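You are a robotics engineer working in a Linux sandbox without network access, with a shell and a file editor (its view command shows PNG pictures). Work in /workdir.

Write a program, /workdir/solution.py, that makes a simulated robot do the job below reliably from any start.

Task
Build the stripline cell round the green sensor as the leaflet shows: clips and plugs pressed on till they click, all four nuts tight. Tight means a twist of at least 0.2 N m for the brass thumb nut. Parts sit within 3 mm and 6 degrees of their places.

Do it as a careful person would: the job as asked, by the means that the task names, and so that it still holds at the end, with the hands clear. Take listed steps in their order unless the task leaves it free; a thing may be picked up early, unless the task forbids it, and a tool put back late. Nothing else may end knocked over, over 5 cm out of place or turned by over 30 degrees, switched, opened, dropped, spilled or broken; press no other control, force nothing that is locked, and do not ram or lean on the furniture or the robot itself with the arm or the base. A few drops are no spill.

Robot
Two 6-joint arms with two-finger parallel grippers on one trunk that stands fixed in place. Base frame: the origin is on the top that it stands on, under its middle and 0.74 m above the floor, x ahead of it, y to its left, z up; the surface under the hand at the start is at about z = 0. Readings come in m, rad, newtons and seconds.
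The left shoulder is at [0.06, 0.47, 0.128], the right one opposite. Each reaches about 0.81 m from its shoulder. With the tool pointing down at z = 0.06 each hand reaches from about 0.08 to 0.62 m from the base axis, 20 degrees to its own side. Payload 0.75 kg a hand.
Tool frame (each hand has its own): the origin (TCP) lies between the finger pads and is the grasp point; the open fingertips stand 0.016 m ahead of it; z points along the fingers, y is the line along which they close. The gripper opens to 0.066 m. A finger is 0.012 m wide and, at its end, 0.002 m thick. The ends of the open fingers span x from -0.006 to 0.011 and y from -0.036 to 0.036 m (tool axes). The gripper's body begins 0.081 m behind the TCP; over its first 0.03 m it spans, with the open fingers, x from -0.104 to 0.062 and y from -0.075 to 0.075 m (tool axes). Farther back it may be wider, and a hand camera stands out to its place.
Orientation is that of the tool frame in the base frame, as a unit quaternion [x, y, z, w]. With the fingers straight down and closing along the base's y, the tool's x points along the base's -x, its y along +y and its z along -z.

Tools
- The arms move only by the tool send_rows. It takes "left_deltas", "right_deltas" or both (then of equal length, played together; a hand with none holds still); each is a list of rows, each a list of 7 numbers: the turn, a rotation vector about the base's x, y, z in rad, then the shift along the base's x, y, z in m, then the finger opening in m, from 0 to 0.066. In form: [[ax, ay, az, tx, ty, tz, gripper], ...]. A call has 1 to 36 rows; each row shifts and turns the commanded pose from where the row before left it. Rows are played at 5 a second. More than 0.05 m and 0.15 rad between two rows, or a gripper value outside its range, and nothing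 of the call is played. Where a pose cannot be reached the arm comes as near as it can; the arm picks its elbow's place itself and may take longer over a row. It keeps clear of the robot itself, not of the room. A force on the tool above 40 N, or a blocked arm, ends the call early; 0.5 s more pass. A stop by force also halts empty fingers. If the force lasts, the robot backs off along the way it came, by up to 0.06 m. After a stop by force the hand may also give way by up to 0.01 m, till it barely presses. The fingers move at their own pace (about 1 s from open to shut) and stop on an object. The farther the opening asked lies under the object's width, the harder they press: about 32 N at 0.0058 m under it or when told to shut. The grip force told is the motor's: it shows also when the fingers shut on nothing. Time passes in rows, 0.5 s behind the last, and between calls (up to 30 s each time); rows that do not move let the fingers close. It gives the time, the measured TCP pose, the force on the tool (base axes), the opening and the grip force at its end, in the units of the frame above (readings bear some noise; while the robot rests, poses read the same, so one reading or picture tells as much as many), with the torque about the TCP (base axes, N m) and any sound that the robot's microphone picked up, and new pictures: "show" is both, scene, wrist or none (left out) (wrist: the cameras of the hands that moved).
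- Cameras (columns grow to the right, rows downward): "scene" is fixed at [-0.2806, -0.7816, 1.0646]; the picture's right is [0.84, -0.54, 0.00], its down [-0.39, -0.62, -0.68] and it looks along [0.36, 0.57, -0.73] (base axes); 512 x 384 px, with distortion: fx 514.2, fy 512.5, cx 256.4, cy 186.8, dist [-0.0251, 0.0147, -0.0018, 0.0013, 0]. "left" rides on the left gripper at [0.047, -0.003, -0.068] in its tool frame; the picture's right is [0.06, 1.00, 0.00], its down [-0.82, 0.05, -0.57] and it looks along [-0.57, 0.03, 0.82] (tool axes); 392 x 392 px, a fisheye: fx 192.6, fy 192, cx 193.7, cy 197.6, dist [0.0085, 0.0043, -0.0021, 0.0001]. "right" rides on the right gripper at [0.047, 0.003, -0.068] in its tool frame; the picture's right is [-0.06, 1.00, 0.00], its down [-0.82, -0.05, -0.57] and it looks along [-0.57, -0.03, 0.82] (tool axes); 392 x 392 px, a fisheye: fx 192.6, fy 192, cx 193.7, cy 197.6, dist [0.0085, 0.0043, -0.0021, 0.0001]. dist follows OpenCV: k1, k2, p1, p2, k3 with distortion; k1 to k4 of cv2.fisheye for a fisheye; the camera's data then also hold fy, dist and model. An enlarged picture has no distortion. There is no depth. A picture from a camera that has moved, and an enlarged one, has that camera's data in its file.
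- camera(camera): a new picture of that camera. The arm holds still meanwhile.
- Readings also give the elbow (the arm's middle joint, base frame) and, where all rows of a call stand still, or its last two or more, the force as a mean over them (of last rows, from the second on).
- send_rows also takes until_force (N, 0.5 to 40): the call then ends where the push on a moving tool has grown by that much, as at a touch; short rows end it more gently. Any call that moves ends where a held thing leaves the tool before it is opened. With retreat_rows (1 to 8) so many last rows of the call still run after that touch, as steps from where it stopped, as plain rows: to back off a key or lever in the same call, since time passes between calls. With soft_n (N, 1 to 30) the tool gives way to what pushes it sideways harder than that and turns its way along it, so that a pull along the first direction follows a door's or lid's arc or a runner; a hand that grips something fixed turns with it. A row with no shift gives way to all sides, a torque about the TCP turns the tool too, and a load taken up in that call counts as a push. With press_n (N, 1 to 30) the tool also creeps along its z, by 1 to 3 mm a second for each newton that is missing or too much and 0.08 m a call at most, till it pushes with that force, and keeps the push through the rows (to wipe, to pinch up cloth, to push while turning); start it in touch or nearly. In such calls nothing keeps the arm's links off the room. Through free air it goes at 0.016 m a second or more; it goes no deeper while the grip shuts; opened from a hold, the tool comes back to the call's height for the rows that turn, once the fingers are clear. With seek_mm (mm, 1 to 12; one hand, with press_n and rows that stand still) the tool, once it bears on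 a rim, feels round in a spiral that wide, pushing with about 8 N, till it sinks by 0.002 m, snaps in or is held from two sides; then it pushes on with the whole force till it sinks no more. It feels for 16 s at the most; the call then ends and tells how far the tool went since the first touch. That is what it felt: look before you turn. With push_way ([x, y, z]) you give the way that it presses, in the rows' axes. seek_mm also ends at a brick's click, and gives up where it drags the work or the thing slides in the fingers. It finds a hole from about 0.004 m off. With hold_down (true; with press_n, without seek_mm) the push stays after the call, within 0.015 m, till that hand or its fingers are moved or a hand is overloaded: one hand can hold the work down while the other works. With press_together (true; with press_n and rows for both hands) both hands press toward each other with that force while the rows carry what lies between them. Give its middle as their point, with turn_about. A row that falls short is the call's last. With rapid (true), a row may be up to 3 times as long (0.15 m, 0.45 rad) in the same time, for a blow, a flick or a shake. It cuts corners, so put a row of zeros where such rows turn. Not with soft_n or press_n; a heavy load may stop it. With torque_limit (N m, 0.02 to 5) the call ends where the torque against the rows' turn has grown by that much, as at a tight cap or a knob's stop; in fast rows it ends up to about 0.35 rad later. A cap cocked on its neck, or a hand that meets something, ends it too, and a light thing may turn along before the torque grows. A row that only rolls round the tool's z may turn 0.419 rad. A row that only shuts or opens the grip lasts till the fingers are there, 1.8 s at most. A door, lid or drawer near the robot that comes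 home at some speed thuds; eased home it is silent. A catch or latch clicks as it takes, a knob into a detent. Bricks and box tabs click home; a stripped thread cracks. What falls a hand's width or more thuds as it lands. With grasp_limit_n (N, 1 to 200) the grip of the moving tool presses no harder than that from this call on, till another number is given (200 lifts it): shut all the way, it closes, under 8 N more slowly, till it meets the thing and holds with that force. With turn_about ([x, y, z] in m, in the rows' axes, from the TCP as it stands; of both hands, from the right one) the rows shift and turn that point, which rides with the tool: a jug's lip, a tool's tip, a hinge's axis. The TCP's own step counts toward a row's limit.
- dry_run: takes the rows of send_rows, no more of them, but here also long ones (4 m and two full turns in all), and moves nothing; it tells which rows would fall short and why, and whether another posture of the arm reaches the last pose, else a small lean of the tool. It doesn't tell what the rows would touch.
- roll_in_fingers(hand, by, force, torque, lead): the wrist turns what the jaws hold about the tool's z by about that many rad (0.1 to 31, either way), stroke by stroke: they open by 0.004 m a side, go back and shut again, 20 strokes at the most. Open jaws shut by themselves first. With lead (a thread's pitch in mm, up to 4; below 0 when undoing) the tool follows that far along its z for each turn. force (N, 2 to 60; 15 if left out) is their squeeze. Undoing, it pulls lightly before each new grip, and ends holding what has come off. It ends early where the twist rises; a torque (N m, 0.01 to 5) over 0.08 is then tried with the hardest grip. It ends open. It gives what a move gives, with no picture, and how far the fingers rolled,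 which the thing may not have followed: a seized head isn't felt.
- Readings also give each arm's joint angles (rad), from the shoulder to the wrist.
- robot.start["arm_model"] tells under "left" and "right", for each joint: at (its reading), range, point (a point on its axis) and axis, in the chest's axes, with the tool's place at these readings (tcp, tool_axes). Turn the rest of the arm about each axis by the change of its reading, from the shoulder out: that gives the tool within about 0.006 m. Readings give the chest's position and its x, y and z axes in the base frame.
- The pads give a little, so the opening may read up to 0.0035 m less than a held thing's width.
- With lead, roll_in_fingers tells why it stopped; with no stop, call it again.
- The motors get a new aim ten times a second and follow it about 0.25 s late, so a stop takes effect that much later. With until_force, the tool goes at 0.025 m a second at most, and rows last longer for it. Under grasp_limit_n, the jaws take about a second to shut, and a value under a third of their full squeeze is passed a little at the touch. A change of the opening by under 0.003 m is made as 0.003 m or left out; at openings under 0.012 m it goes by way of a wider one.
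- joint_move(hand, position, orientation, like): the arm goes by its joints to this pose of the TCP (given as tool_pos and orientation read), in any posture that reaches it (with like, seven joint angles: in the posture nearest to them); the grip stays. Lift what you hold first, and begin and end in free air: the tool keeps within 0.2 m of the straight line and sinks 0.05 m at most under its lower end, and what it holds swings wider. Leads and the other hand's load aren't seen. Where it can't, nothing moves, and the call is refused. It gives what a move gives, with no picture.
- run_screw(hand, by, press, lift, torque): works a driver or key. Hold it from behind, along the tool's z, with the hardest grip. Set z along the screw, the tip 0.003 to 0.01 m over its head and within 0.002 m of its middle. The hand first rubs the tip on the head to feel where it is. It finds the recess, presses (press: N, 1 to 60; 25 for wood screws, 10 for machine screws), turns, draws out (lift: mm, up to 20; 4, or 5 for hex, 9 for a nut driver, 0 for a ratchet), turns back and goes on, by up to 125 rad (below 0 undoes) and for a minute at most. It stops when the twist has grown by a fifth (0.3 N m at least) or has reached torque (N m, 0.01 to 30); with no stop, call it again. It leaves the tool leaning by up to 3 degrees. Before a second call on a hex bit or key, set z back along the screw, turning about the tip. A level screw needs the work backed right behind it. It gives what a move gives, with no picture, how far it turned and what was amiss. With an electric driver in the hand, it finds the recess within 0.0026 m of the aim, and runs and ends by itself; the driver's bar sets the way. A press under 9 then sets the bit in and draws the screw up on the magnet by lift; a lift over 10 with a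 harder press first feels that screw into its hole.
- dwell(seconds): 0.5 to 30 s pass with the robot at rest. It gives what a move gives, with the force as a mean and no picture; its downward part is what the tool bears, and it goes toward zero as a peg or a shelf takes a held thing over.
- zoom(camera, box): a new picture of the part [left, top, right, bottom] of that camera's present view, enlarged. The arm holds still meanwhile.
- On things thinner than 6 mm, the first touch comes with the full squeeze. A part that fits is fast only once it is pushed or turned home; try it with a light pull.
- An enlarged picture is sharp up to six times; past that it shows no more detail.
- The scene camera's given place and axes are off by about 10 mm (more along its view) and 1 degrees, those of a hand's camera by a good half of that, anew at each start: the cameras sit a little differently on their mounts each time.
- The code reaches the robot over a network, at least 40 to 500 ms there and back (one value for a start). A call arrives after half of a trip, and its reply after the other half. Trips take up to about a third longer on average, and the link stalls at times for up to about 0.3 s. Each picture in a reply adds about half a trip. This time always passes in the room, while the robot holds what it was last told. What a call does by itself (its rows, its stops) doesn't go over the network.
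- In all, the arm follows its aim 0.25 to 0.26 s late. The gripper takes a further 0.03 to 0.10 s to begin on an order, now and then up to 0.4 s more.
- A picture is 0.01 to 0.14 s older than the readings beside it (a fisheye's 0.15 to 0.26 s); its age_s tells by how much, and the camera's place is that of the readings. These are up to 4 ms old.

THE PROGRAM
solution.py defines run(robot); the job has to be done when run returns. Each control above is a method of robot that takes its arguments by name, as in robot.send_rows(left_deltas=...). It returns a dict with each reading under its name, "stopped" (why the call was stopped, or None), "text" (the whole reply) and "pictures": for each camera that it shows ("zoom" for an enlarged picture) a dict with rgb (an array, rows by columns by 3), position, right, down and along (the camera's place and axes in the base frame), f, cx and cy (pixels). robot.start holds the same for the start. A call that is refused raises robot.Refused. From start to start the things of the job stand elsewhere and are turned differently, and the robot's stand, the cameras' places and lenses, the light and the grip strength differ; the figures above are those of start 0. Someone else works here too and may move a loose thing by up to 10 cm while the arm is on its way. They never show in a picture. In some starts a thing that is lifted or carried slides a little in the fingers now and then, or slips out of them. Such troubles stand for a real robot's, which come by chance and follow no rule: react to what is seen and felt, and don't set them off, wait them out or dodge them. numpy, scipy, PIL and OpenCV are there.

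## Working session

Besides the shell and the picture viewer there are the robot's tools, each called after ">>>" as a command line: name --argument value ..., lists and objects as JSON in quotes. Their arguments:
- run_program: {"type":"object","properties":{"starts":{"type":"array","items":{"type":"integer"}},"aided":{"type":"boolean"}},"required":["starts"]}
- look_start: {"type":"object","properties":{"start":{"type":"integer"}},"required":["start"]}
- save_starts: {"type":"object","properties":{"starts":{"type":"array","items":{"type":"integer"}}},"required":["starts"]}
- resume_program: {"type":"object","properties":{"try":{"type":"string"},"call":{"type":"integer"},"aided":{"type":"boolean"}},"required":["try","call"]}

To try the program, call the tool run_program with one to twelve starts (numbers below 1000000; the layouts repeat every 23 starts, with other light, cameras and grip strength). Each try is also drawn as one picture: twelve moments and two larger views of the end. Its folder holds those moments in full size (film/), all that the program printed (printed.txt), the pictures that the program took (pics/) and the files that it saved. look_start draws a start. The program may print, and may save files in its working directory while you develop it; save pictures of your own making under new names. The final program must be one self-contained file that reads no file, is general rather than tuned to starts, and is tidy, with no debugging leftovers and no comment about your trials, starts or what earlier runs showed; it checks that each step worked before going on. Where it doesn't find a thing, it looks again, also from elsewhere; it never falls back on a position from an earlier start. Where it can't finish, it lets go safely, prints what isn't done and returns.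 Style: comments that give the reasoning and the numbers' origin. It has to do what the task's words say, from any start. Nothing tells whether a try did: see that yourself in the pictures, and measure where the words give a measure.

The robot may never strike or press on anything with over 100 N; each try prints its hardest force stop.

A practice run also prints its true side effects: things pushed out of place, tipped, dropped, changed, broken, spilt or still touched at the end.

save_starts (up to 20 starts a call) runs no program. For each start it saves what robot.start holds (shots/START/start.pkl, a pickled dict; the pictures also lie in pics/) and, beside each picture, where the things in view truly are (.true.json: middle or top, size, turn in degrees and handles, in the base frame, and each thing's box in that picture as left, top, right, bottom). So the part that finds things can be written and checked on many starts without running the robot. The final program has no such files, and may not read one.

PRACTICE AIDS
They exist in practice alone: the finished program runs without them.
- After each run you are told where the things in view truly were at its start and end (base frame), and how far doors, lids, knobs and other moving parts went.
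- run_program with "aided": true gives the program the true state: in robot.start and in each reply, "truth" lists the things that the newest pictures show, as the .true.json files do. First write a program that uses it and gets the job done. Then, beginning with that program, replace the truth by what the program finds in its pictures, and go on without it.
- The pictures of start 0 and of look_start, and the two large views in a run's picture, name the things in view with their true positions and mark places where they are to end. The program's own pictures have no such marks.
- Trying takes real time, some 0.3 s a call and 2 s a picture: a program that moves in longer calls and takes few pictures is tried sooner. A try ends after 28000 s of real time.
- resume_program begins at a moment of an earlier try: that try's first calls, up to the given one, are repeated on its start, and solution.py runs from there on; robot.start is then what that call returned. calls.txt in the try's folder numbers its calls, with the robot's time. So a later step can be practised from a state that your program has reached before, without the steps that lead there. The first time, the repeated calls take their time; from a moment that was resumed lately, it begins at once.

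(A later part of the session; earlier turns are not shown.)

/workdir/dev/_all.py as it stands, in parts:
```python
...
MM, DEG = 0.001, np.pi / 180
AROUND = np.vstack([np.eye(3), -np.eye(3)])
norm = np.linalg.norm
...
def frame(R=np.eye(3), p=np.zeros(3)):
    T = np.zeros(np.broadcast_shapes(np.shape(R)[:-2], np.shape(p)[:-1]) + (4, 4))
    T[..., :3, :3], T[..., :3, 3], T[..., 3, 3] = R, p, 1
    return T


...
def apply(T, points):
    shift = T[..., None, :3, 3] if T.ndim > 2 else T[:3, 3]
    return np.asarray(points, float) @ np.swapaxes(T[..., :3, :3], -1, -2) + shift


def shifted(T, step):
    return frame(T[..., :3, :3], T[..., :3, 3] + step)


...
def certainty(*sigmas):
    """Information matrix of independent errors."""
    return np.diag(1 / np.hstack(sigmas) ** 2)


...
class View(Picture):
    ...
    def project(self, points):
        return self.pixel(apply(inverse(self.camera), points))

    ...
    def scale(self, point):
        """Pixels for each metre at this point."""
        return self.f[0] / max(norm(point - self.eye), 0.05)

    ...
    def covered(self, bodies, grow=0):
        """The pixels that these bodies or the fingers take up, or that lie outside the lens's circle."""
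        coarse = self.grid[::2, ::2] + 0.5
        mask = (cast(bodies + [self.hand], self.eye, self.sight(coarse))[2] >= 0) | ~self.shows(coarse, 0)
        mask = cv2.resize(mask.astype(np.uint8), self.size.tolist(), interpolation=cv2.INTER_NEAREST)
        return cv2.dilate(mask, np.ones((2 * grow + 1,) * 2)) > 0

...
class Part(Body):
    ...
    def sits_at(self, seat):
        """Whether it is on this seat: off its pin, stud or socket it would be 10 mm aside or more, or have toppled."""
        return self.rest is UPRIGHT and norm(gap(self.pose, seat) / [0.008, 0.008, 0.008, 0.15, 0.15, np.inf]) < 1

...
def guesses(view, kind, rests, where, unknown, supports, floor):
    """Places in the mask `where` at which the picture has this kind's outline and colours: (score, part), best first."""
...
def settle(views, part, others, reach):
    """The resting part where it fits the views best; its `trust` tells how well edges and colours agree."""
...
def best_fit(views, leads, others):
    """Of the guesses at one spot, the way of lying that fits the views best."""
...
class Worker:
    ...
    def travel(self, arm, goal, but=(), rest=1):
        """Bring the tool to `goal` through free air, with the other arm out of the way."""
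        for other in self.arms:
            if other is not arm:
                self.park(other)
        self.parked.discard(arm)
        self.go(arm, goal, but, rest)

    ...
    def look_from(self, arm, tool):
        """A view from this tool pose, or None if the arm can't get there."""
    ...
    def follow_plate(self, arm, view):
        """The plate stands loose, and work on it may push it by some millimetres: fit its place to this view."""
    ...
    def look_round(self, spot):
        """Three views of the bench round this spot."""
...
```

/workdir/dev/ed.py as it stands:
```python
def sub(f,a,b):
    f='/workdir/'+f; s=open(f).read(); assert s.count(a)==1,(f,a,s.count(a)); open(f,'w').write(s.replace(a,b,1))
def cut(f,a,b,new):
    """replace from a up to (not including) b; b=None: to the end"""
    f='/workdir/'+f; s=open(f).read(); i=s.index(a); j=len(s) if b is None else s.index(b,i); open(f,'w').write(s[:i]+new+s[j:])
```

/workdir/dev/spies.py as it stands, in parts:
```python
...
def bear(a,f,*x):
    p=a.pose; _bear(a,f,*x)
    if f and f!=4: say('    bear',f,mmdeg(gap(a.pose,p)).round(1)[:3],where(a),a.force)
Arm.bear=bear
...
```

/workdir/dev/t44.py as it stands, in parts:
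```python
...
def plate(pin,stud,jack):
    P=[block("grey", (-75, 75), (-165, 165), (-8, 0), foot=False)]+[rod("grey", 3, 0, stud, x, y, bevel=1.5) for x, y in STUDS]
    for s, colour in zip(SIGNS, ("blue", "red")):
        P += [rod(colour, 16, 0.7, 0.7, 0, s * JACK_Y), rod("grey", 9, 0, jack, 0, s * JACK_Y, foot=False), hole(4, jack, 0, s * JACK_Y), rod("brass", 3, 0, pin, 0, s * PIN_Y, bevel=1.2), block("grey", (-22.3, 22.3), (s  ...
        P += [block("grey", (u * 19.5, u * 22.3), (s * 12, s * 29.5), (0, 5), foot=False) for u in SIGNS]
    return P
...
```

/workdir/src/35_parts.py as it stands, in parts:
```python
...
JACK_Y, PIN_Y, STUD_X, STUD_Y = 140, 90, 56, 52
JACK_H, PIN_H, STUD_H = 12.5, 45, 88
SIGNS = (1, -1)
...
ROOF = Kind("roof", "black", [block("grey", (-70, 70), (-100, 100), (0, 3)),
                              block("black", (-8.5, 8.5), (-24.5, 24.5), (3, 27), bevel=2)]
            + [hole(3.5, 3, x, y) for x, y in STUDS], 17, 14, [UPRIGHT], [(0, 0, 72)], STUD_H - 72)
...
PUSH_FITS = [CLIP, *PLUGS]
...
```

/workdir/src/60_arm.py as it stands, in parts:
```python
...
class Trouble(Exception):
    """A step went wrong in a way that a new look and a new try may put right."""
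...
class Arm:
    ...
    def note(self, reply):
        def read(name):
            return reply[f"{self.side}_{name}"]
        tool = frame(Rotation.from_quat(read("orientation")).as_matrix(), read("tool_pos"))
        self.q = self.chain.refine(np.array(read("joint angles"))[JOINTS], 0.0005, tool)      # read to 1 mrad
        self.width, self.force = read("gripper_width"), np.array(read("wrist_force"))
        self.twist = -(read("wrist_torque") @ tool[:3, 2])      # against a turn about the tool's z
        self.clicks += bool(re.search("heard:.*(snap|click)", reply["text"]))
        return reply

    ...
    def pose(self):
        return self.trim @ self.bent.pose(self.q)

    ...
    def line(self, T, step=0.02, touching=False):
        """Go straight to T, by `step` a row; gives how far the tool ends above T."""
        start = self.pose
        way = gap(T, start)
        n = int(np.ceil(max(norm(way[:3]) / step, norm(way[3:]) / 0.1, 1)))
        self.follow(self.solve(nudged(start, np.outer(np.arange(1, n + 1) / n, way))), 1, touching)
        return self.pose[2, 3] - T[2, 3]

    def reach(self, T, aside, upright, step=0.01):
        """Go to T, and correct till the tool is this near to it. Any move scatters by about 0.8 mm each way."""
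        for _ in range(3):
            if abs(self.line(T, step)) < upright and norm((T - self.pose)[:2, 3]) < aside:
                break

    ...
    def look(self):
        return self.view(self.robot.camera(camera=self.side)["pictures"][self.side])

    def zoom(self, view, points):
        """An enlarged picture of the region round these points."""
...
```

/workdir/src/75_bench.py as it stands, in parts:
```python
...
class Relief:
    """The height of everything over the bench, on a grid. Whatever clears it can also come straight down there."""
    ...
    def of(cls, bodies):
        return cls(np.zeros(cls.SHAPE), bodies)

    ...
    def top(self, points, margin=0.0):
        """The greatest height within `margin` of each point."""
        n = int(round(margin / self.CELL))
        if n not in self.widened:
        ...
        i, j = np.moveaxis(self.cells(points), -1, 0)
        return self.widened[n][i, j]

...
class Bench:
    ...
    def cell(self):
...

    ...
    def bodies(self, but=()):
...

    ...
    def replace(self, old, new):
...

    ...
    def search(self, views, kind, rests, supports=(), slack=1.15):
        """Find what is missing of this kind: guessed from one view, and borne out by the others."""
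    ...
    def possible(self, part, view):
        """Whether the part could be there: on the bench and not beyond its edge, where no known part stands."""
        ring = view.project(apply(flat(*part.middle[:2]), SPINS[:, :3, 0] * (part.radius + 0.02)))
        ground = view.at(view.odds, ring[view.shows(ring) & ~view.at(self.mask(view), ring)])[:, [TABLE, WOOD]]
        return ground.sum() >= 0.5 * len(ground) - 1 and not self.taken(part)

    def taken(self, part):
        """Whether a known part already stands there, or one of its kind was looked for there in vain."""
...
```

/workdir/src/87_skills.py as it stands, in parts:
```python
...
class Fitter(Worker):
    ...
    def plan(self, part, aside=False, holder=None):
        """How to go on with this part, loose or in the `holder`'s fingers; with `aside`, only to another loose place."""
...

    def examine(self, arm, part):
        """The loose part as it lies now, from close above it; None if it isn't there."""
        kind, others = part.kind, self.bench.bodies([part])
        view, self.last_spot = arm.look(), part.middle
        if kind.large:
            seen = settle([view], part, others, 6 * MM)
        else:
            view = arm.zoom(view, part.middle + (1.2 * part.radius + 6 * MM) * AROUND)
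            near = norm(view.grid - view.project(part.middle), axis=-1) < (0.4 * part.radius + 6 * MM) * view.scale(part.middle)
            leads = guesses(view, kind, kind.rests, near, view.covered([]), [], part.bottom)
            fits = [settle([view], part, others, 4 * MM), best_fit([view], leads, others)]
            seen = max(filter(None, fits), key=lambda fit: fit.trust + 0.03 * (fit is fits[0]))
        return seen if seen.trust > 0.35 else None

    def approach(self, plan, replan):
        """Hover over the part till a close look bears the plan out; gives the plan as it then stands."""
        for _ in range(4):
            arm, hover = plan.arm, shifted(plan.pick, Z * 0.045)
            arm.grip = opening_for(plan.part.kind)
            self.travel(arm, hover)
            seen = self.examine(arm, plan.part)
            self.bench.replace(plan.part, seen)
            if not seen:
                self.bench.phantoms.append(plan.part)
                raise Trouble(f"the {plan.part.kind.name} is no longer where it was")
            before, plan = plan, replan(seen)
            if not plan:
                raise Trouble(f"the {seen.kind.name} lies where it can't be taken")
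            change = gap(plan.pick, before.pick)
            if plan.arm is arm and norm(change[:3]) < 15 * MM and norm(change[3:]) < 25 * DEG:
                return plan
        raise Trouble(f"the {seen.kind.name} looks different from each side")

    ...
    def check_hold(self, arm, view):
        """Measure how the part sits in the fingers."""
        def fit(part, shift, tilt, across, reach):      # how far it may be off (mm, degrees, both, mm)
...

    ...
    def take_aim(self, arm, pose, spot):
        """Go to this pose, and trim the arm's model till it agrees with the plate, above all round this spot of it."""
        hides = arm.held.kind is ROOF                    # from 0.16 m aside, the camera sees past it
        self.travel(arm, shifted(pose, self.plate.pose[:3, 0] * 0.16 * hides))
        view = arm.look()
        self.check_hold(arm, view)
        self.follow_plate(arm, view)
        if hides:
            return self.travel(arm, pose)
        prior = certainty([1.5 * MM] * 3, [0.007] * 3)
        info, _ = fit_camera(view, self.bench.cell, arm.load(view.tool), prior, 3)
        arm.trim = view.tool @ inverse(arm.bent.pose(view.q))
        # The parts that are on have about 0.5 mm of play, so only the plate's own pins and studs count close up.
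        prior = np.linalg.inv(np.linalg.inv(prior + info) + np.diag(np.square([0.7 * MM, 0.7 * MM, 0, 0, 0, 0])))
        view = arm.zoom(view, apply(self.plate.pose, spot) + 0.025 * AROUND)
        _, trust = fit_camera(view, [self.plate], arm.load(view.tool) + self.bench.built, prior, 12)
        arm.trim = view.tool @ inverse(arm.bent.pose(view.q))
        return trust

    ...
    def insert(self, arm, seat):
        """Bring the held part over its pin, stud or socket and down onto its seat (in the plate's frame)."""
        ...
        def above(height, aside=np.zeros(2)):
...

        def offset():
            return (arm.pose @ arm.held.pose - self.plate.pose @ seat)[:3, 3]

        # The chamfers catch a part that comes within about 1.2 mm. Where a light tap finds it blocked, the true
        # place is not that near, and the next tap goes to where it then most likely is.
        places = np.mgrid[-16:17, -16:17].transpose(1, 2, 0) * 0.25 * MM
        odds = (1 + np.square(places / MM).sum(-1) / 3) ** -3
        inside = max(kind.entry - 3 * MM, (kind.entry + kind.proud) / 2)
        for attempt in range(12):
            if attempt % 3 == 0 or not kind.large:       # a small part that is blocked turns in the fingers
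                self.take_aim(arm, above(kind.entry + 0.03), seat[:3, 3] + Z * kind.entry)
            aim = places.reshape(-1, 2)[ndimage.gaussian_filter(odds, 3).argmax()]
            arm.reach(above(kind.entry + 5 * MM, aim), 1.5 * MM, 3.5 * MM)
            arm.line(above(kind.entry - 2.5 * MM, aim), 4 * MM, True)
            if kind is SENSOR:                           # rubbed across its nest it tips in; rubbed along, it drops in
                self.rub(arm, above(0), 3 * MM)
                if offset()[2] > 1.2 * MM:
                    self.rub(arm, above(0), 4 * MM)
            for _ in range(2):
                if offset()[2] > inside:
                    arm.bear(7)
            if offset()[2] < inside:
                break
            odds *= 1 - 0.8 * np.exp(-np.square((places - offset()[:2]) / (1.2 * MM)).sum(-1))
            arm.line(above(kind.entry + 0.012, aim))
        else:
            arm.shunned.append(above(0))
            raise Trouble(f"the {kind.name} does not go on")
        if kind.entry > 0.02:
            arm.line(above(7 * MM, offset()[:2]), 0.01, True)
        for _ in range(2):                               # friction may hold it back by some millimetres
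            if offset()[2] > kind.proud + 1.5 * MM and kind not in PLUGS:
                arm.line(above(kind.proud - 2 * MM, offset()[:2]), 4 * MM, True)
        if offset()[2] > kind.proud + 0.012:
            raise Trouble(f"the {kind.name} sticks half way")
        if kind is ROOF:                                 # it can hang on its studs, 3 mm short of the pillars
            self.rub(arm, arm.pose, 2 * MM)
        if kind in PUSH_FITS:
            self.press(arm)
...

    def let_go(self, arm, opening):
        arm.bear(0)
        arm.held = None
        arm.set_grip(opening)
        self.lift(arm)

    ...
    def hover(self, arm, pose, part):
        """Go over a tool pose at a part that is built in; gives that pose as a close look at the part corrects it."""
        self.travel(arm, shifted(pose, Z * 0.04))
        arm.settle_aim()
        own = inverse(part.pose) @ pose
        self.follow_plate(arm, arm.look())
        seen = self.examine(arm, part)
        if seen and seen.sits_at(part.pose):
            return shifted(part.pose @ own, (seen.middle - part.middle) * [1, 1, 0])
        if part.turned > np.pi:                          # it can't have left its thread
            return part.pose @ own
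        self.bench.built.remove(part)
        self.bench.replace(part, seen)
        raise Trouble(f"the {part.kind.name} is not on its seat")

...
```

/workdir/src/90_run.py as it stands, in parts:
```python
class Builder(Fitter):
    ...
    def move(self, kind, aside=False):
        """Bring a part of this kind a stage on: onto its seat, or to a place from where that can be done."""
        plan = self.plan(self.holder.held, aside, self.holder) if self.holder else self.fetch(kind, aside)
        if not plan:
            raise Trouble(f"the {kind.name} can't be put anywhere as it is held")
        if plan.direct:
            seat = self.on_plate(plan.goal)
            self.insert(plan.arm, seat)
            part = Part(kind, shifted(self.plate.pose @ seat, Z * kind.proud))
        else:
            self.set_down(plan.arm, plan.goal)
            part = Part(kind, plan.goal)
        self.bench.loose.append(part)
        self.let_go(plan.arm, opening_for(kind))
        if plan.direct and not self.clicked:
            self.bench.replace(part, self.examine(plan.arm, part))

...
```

```bash
cd /workdir && cat > tmp/e.py <<'EOF'
import sys; sys.path.insert(0,'dev')
from ed import *
sub('src/35_parts.py','12.5, 45, 88','12.5, 46, 88')
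sub('src/60_arm.py','''        self.clicks += bool(re.search("heard:.*(snap|click)", reply["text"]))
''','''        heard = " ".join(re.findall("heard:.*", reply["text"]))
        self.clicks += heard.count("snap") + heard.count("click") - heard.count("pop")      # a pop: it came off again
''')
f='src/75_bench.py'
sub(f,'''        return ground.sum() >= 0.5 * len(ground) - 1 and not self.taken(part)
''','''        return ground.sum() >= 0.5 * len(ground) - 1 and not self.taken(part) and not self.buried(part)

    def buried(self, part):
        """Whether much of the part would be inside the cell. The plate's edges and label look like grey parts."""
        points = apply(part.pose, part.kind.points)
        return norm(part.middle - self.plate.at) < 0.22 and (Relief.of(self.cell).top(points) > points[:, 2] + 4 * MM).mean() > 0.2
''')
f='src/87_skills.py'
cut(f,'    def examine(','    def approach','''    def examine(self, arm, part):
        """The part as it lies now, from close above it; None if it isn't there."""
        kind, others = part.kind, self.bench.bodies([part])
        view, self.last_spot = arm.look(), part.middle
        if not kind.large:
            view = arm.zoom(view, part.middle + (1.2 * part.radius + 6 * MM) * AROUND)
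        seen = max((settle([view], part, others, reach * MM) for reach in (2.5, 6)), key=lambda fit: fit.trust)
        if not kind.large:                               # it may have been moved a little, or lie otherwise than it seemed
            near = norm(view.grid - view.project(part.middle), axis=-1) < (0.4 * part.radius + 6 * MM) * view.scale(part.middle)
            rival = best_fit([view], guesses(view, kind, kind.rests, near, view.covered([]), [], part.bottom), others)
            if rival and rival.trust > max(seen.trust + 0.03, 0.45) and not self.bench.buried(rival):
                seen = rival
        return seen if seen.trust > 0.35 else None

    def confirm(self, arm, part):
        """The part that has just been put on its seat, as it is now seen. One view may deceive, so doubt calls for more."""
        seen = self.examine(arm, part)
        if not (seen and seen.sits_at(part.pose)):
            views = self.look_round(part.middle)
            again = views and settle(views, part, self.bench.bodies([part]), 4 * MM)
            if again and again.trust > 0.35 and again.sits_at(part.pose):
                return again
        return seen

''')
cut(f,'        hides = arm.held.kind is ROOF','        prior = certainty([1.5','''        hides = arm.held.kind is ROOF                    # only from 0.16 m aside does the camera see past it
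        view = hides and self.look_from(arm, shifted(pose, self.plate.pose[:3, :3] @ [0.16, 0.1 * arm.sign, 0]))
        if view:
            self.follow_plate(arm, view)
        self.travel(arm, pose)
        view = arm.look()
        self.check_hold(arm, view)
        if hides:
            return
        self.follow_plate(arm, view)
''')
sub(f,'''        inside = max(kind.entry - 3 * MM, (kind.entry + kind.proud) / 2)
''','''        rim, inside = kind.entry, max(kind.entry - 3 * MM, (kind.entry + kind.proud) / 2)
''')
sub(f,'''            arm.reach(above(kind.entry + 5 * MM, aim), 1.5 * MM, 3.5 * MM)
            arm.line(above(kind.entry - 2.5 * MM, aim), 4 * MM, True)
''','''            arm.reach(above(rim + 5 * MM, aim), 1.5 * MM, 3.5 * MM)
            start = offset()
            arm.line(above(rim - 2.5 * MM, aim), 4 * MM, True)
''')
cut(f,'            odds *= 1 - 0.8','        for _ in range(2):                               # friction','''            for tried in (start, offset()):
                odds *= 1 - 0.6 * np.exp(-np.square((places - tried[:2]) / (1.2 * MM)).sum(-1))
            rim = np.clip(offset()[2], kind.entry, kind.entry + 4 * MM)
            arm.line(above(rim + 0.012, aim))
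        else:
            arm.shunned.append(above(0))
            raise Trouble(f"the {kind.name} does not go on")
        for height in np.arange(7 * MM, kind.entry - 0.015, 0.028)[::-1]:      # in stages, lest a jam be pushed hard
            if arm.line(above(height, offset()[:2]), 0.01, True) > 0.012:
                raise Trouble(f"the {kind.name} sticks half way")
''')
sub(f,'''    def let_go(self, arm, opening):
        arm.bear(0)
        arm.held = None
''','''    def let_go(self, arm, opening):
        arm.bear(5 if arm.held and arm.held.kind in PUSH_FITS else 0)      # the least pull may undo a push fit
        arm.held, arm.trim = None, frame()
''')
sub(f,'''        if part.turned > np.pi:                          # it can't have left its thread
''','''        if part.turned > np.pi or part.kind is ROOF:     # it can't have left its thread, or its four studs
''')
sub('src/90_run.py','self.bench.replace(part, self.examine(plan.arm, part))','self.bench.replace(part, self.confirm(plan.arm, part))')
sub('dev/spies.py',"if f and f!=4: say","if f>5: say")
EOF
python tmp/e.py; sed -n '/def insert/,/def press(/p' src/87_skills.py
```

```text
    def insert(self, arm, seat):
        """Bring the held part over its pin, stud or socket and down onto its seat (in the plate's frame)."""
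        kind, self.earlier_clicks = arm.held.kind, sum(arm.clicks for arm in self.arms)

        def above(height, aside=np.zeros(2)):
            return shifted(self.plate.pose @ seat, np.r_[aside, height]) @ inverse(arm.held.pose)

        def offset():
            return (arm.pose @ arm.held.pose - self.plate.pose @ seat)[:3, 3]

        # The chamfers catch a part that comes within about 1.2 mm. Where a light tap finds it blocked, the true
        # place is not that near, and the next tap goes to where it then most likely is.
        places = np.mgrid[-16:17, -16:17].transpose(1, 2, 0) * 0.25 * MM
        odds = (1 + np.square(places / MM).sum(-1) / 3) ** -3
        rim, inside = kind.entry, max(kind.entry - 3 * MM, (kind.entry + kind.proud) / 2)
        for attempt in range(12):
            if attempt % 3 == 0 or not kind.large:       # a small part that is blocked turns in the fingers
                self.take_aim(arm, above(kind.entry + 0.03), seat[:3, 3] + Z * kind.entry)
            aim = places.reshape(-1, 2)[ndimage.gaussian_filter(odds, 3).argmax()]
            arm.reach(above(rim + 5 * MM, aim), 1.5 * MM, 3.5 * MM)
            start = offset()
            arm.line(above(rim - 2.5 * MM, aim), 4 * MM, True)
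            if kind is SENSOR:                           # rubbed across its nest it tips in; rubbed along, it drops in
                self.rub(arm, above(0), 3 * MM)
                if offset()[2] > 1.2 * MM:
                    self.rub(arm, above(0), 4 * MM)
            for _ in range(2):
                if offset()[2] > inside:
                    arm.bear(7)
            if offset()[2] < inside:
                break
            for tried in (start, offset()):
                odds *= 1 - 0.6 * np.exp(-np.square((places - tried[:2]) / (1.2 * MM)).sum(-1))
            rim = np.clip(offset()[2], kind.entry, kind.entry + 4 * MM)
            arm.line(above(rim + 0.012, aim))
        else:
            arm.shunned.append(above(0))
            raise Trouble(f"the {kind.name} does not go on")
        for height in np.arange(7 * MM, kind.entry - 0.015, 0.028)[::-1]:      # in stages, lest a jam be pushed hard
            if arm.line(above(height, offset()[:2]), 0.01, True) > 0.012:
                raise Trouble(f"the {kind.name} sticks half way")
        for _ in range(2):                               # friction may hold it back by some millimetres
            if offset()[2] > kind.proud + 1.5 * MM and kind not in PLUGS:
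                arm.line(above(kind.proud - 2 * MM, offset()[:2]), 4 * MM, True)
        if offset()[2] > kind.proud + 0.012:
            raise Trouble(f"the {kind.name} sticks half way")
        if kind is ROOF:                                 # it can hang on its studs, 3 mm short of the pillars
            self.rub(arm, arm.pose, 2 * MM)
        if kind in PUSH_FITS:
            self.press(arm)

    def press(self, arm):
```

```bash
cd /workdir && wc -l src/* dev/*.py && ls runs | tail -5
```

```text
    99 src/10_geom.py
    76 src/20_cam.py
   184 src/30_solids.py
   142 src/35_parts.py
    67 src/38_view.py
   159 src/40_fit.py
    88 src/50_kin.py
   209 src/60_arm.py
   134 src/65_calib.py
   132 src/70_find.py
   203 src/75_bench.py
   146 src/80_plan.py
   141 src/85_job.py
   351 src/87_skills.py
   151 src/90_run.py
  2259 dev/_all.py
    31 dev/brief.py
    43 dev/cam0.py
    19 dev/col1.py
    34 dev/col2.py
    12 dev/ctl1.py
    15 dev/ctl2.py
    64 dev/dimfit.py
    53 dev/dims.py
    18 dev/e1.py
    26 dev/e2.py
    23 dev/e3.py
    31 dev/e4.py
     5 dev/ed.py
    26 dev/exp_head.py
    14 dev/fing1.py
    69 dev/fing2.py
    62 dev/head.py
    32 dev/kin1.py
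    41 dev/kin2.py
    94 dev/lib.py
    16 dev/m1.py
     8 dev/m2.py
    14 dev/m3.py
     7 dev/m4.py
    38 dev/m5.py
     5 dev/mk.py
     1 dev/noscrew.py
    38 dev/platefit.py
    12 dev/s1.py
     7 dev/shw.py
    53 dev/spies.py
    17 dev/t1.py
    14 dev/t10.py
    16 dev/t11.py
    15 dev/t12.py
     9 dev/t13.py
    17 dev/t14.py
    12 dev/t15.py
    13 dev/t16.py
    17 dev/t17.py
    31 dev/t18.py
    22 dev/t19.py
    14 dev/t2.py
    14 dev/t20.py
    13 dev/t21.py
    15 dev/t22.py
    20 dev/t23.py
    14 dev/t24.py
     8 dev/t25.py
     9 dev/t26.py
    17 dev/t27.py
     9 dev/t28.py
    23 dev/t29.py
     5 dev/t3.py
    10 dev/t30.py
     6 dev/t31.py
    23 dev/t32.py
    10 dev/t33.py
    11 dev/t34.py
    11 dev/t35.py
    15 dev/t36.py
    17 dev/t37.py
    11 dev/t38.py
    14 dev/t39.py
    27 dev/t4.py
    15 dev/t40.py
    12 dev/t41.py
    12 dev/t42.py
    11 dev/t43.py
    20 dev/t44.py
    13 dev/t45.py
    23 dev/t46.py
    11 dev/t5.py
    14 dev/t6.py
    20 dev/t7.py
    24 dev/t8.py
    20 dev/t9.py
    21 dev/x0.py
    26 dev/x1.py
    24 dev/x2.py
    10 dev/x3.py
    15 dev/x4.py
  6242 total
041_start1
042_start0
042_start5
043_start13
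043_start6
```

```bash
cd /workdir && cat src/90_run.py
```

```text
class Builder(Fitter):
    """The leaflet's steps, each tried anew while there is hope."""

    def __init__(self, robot):
        super().__init__(robot)
        self.troubles = (Trouble, robot.Refused)
        self.done = []

    @property
    def holder(self):
        return next((arm for arm in self.arms if arm.held), None)

    def persist(self, step, *arguments, tries=5):
        """Do a step; after a trouble, get the hands free of the work and begin it again."""
        for attempt in range(tries):
            try:
                return step(*arguments)
            except self.troubles as trouble:
                print(f"Trouble: {trouble}")
                self.recover()
                if attempt == tries - 1:
                    raise

    def recover(self):
        for arm in self.arms:
            if arm in self.parked:
                continue
            with contextlib.suppress(*self.troubles):
                arm.bear(0)
                if arm.held and not arm.feels(arm.held.kind):
                    arm.held, self.last_spot = None, arm.pose[:3, 3]
                if not arm.held and arm.grip < arm.width - 2 * MM:      # shut on something that it isn't to carry
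                    arm.set_grip(min(arm.width + 0.01, OPEN))
                if arm.pose[2, 3] < 0.16:
                    self.lift(arm)

    def fetch(self, kind, aside):
        """Take up a part of this kind; gives the plan for it."""
        def replan(part):
            return self.plan(part, aside)
        parts = self.bench.lying(kind)
        plan = cheapest(map(replan, parts))
        if not plan:                                     # a wrong find or a stale map: only a new look can tell
            self.last_spot = parts[0].middle
            self.bench.replace(parts[0], None)
            raise Trouble(f"the {kind.name} lies where it can't be taken")
        plan = self.approach(plan, replan)
        self.take(plan)
        return plan

    def locate(self, kind):
        """See to it that a part of this kind is in hand, or that it is known where one is."""
        if not self.holder and not self.bench.lying(kind):
            self.hunt(kind, self.last_spot)

    def move(self, kind, aside=False):
        """Bring a part of this kind a stage on: onto its seat, or to a place from where that can be done."""
        plan = self.plan(self.holder.held, aside, self.holder) if self.holder else self.fetch(kind, aside)
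        if not plan:
            raise Trouble(f"the {kind.name} can't be put anywhere as it is held")
        if plan.direct:
            seat = self.on_plate(plan.goal)
            self.insert(plan.arm, seat)
            part = Part(kind, shifted(self.plate.pose @ seat, Z * kind.proud))
        else:
            self.set_down(plan.arm, plan.goal)
            part = Part(kind, plan.goal)
        self.bench.loose.append(part)
        self.let_go(plan.arm, opening_for(kind))
        if plan.direct and not self.clicked:
            self.bench.replace(part, self.confirm(plan.arm, part))

    def fit(self, kind):
        """Put one part of this kind on its seat, by way of the bench where no hand can do it in one go."""
        for _ in range(6):
            self.locate(kind)
            if self.bench.adopt(kind):
                return
            self.move(kind)
        raise Trouble(f"no way was found to bring the {kind.name} to its seat")

    def uncover_strip(self):
        """The roof may have slid onto the strip, and may hide it."""
        under, strips = Relief.of(self.bench.lying(ROOF)), self.bench.lying(STRIP)
        if self.holder or not strips or under.top(apply(strips[0].pose, STRIP.points), 2 * MM).any():
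            self.locate(ROOF)
            self.move(ROOF, aside=True)

    def build(self):
        self.persist(self.take_stock, tries=2)
        for kind in STEPS:
            if kind is STRIP:
                self.persist(self.uncover_strip)
            for count in range(len(kind.seats)):
                self.persist(self.fill, kind, count + 1, tries=8)
            if kind is NUT:
                self.tighten_nuts()
            self.done.append(kind)

    def fill(self, kind, count):
        """See to it that this many parts of a kind are on their seats, and have clicked where they should."""
        while len(self.bench.on_seats(kind)) < count:
            self.fit(kind)
        if kind in PUSH_FITS and not self.clicked:
            self.press_home(self.bench.on_seats(kind)[-1])

    def tighten_next(self):
        """Tighten the nut that has the farthest to go; gives False if none is left."""
        self.fill(NUT, len(NUT.seats))
        nuts = self.bench.on_seats(NUT)
        nut = min(nuts, key=lambda nut: (nut.tight, nut.turned))
        if nut.tight:
            return False
        before = nut.turned
        self.screw(nut)
        if nut.turned - before > 1:                      # it may have drawn the roof away from under the others
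            for other in nuts:
                other.tight = False
        nut.tight = nut.turned > RUN_DOWN - 5
        if not nut.tight:                                # blocked nearly 1 mm early or more: the roof hangs on a stud
            for other in nuts:
                if other.turned:
                    self.loosen(other)
            self.shake_roof(*self.bench.on_seats(ROOF))
        return True

    def tighten_nuts(self):
        """Go round the nuts till each has been found tight after the last one that gave."""
        if all(self.persist(self.tighten_next) for _ in range(20)):
            raise Trouble("the nuts keep coming loose")

    def clear_off(self):
        """Put down what is still held, and take the hands away."""
        for arm in self.arms:
            with contextlib.suppress(*self.troubles):
                if arm.held:
                    self.persist(self.move, arm.held.kind, True, tries=2)
            with contextlib.suppress(*self.troubles):
                self.persist(self.park, arm, tries=2)


def run(robot):
    builder = Builder(robot)
    try:
        builder.build()
        print("The cell is built.")
    except builder.troubles:
        print("Not done:", ", ".join(kind.name for kind in STEPS if kind not in builder.done))
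    builder.clear_off()
```

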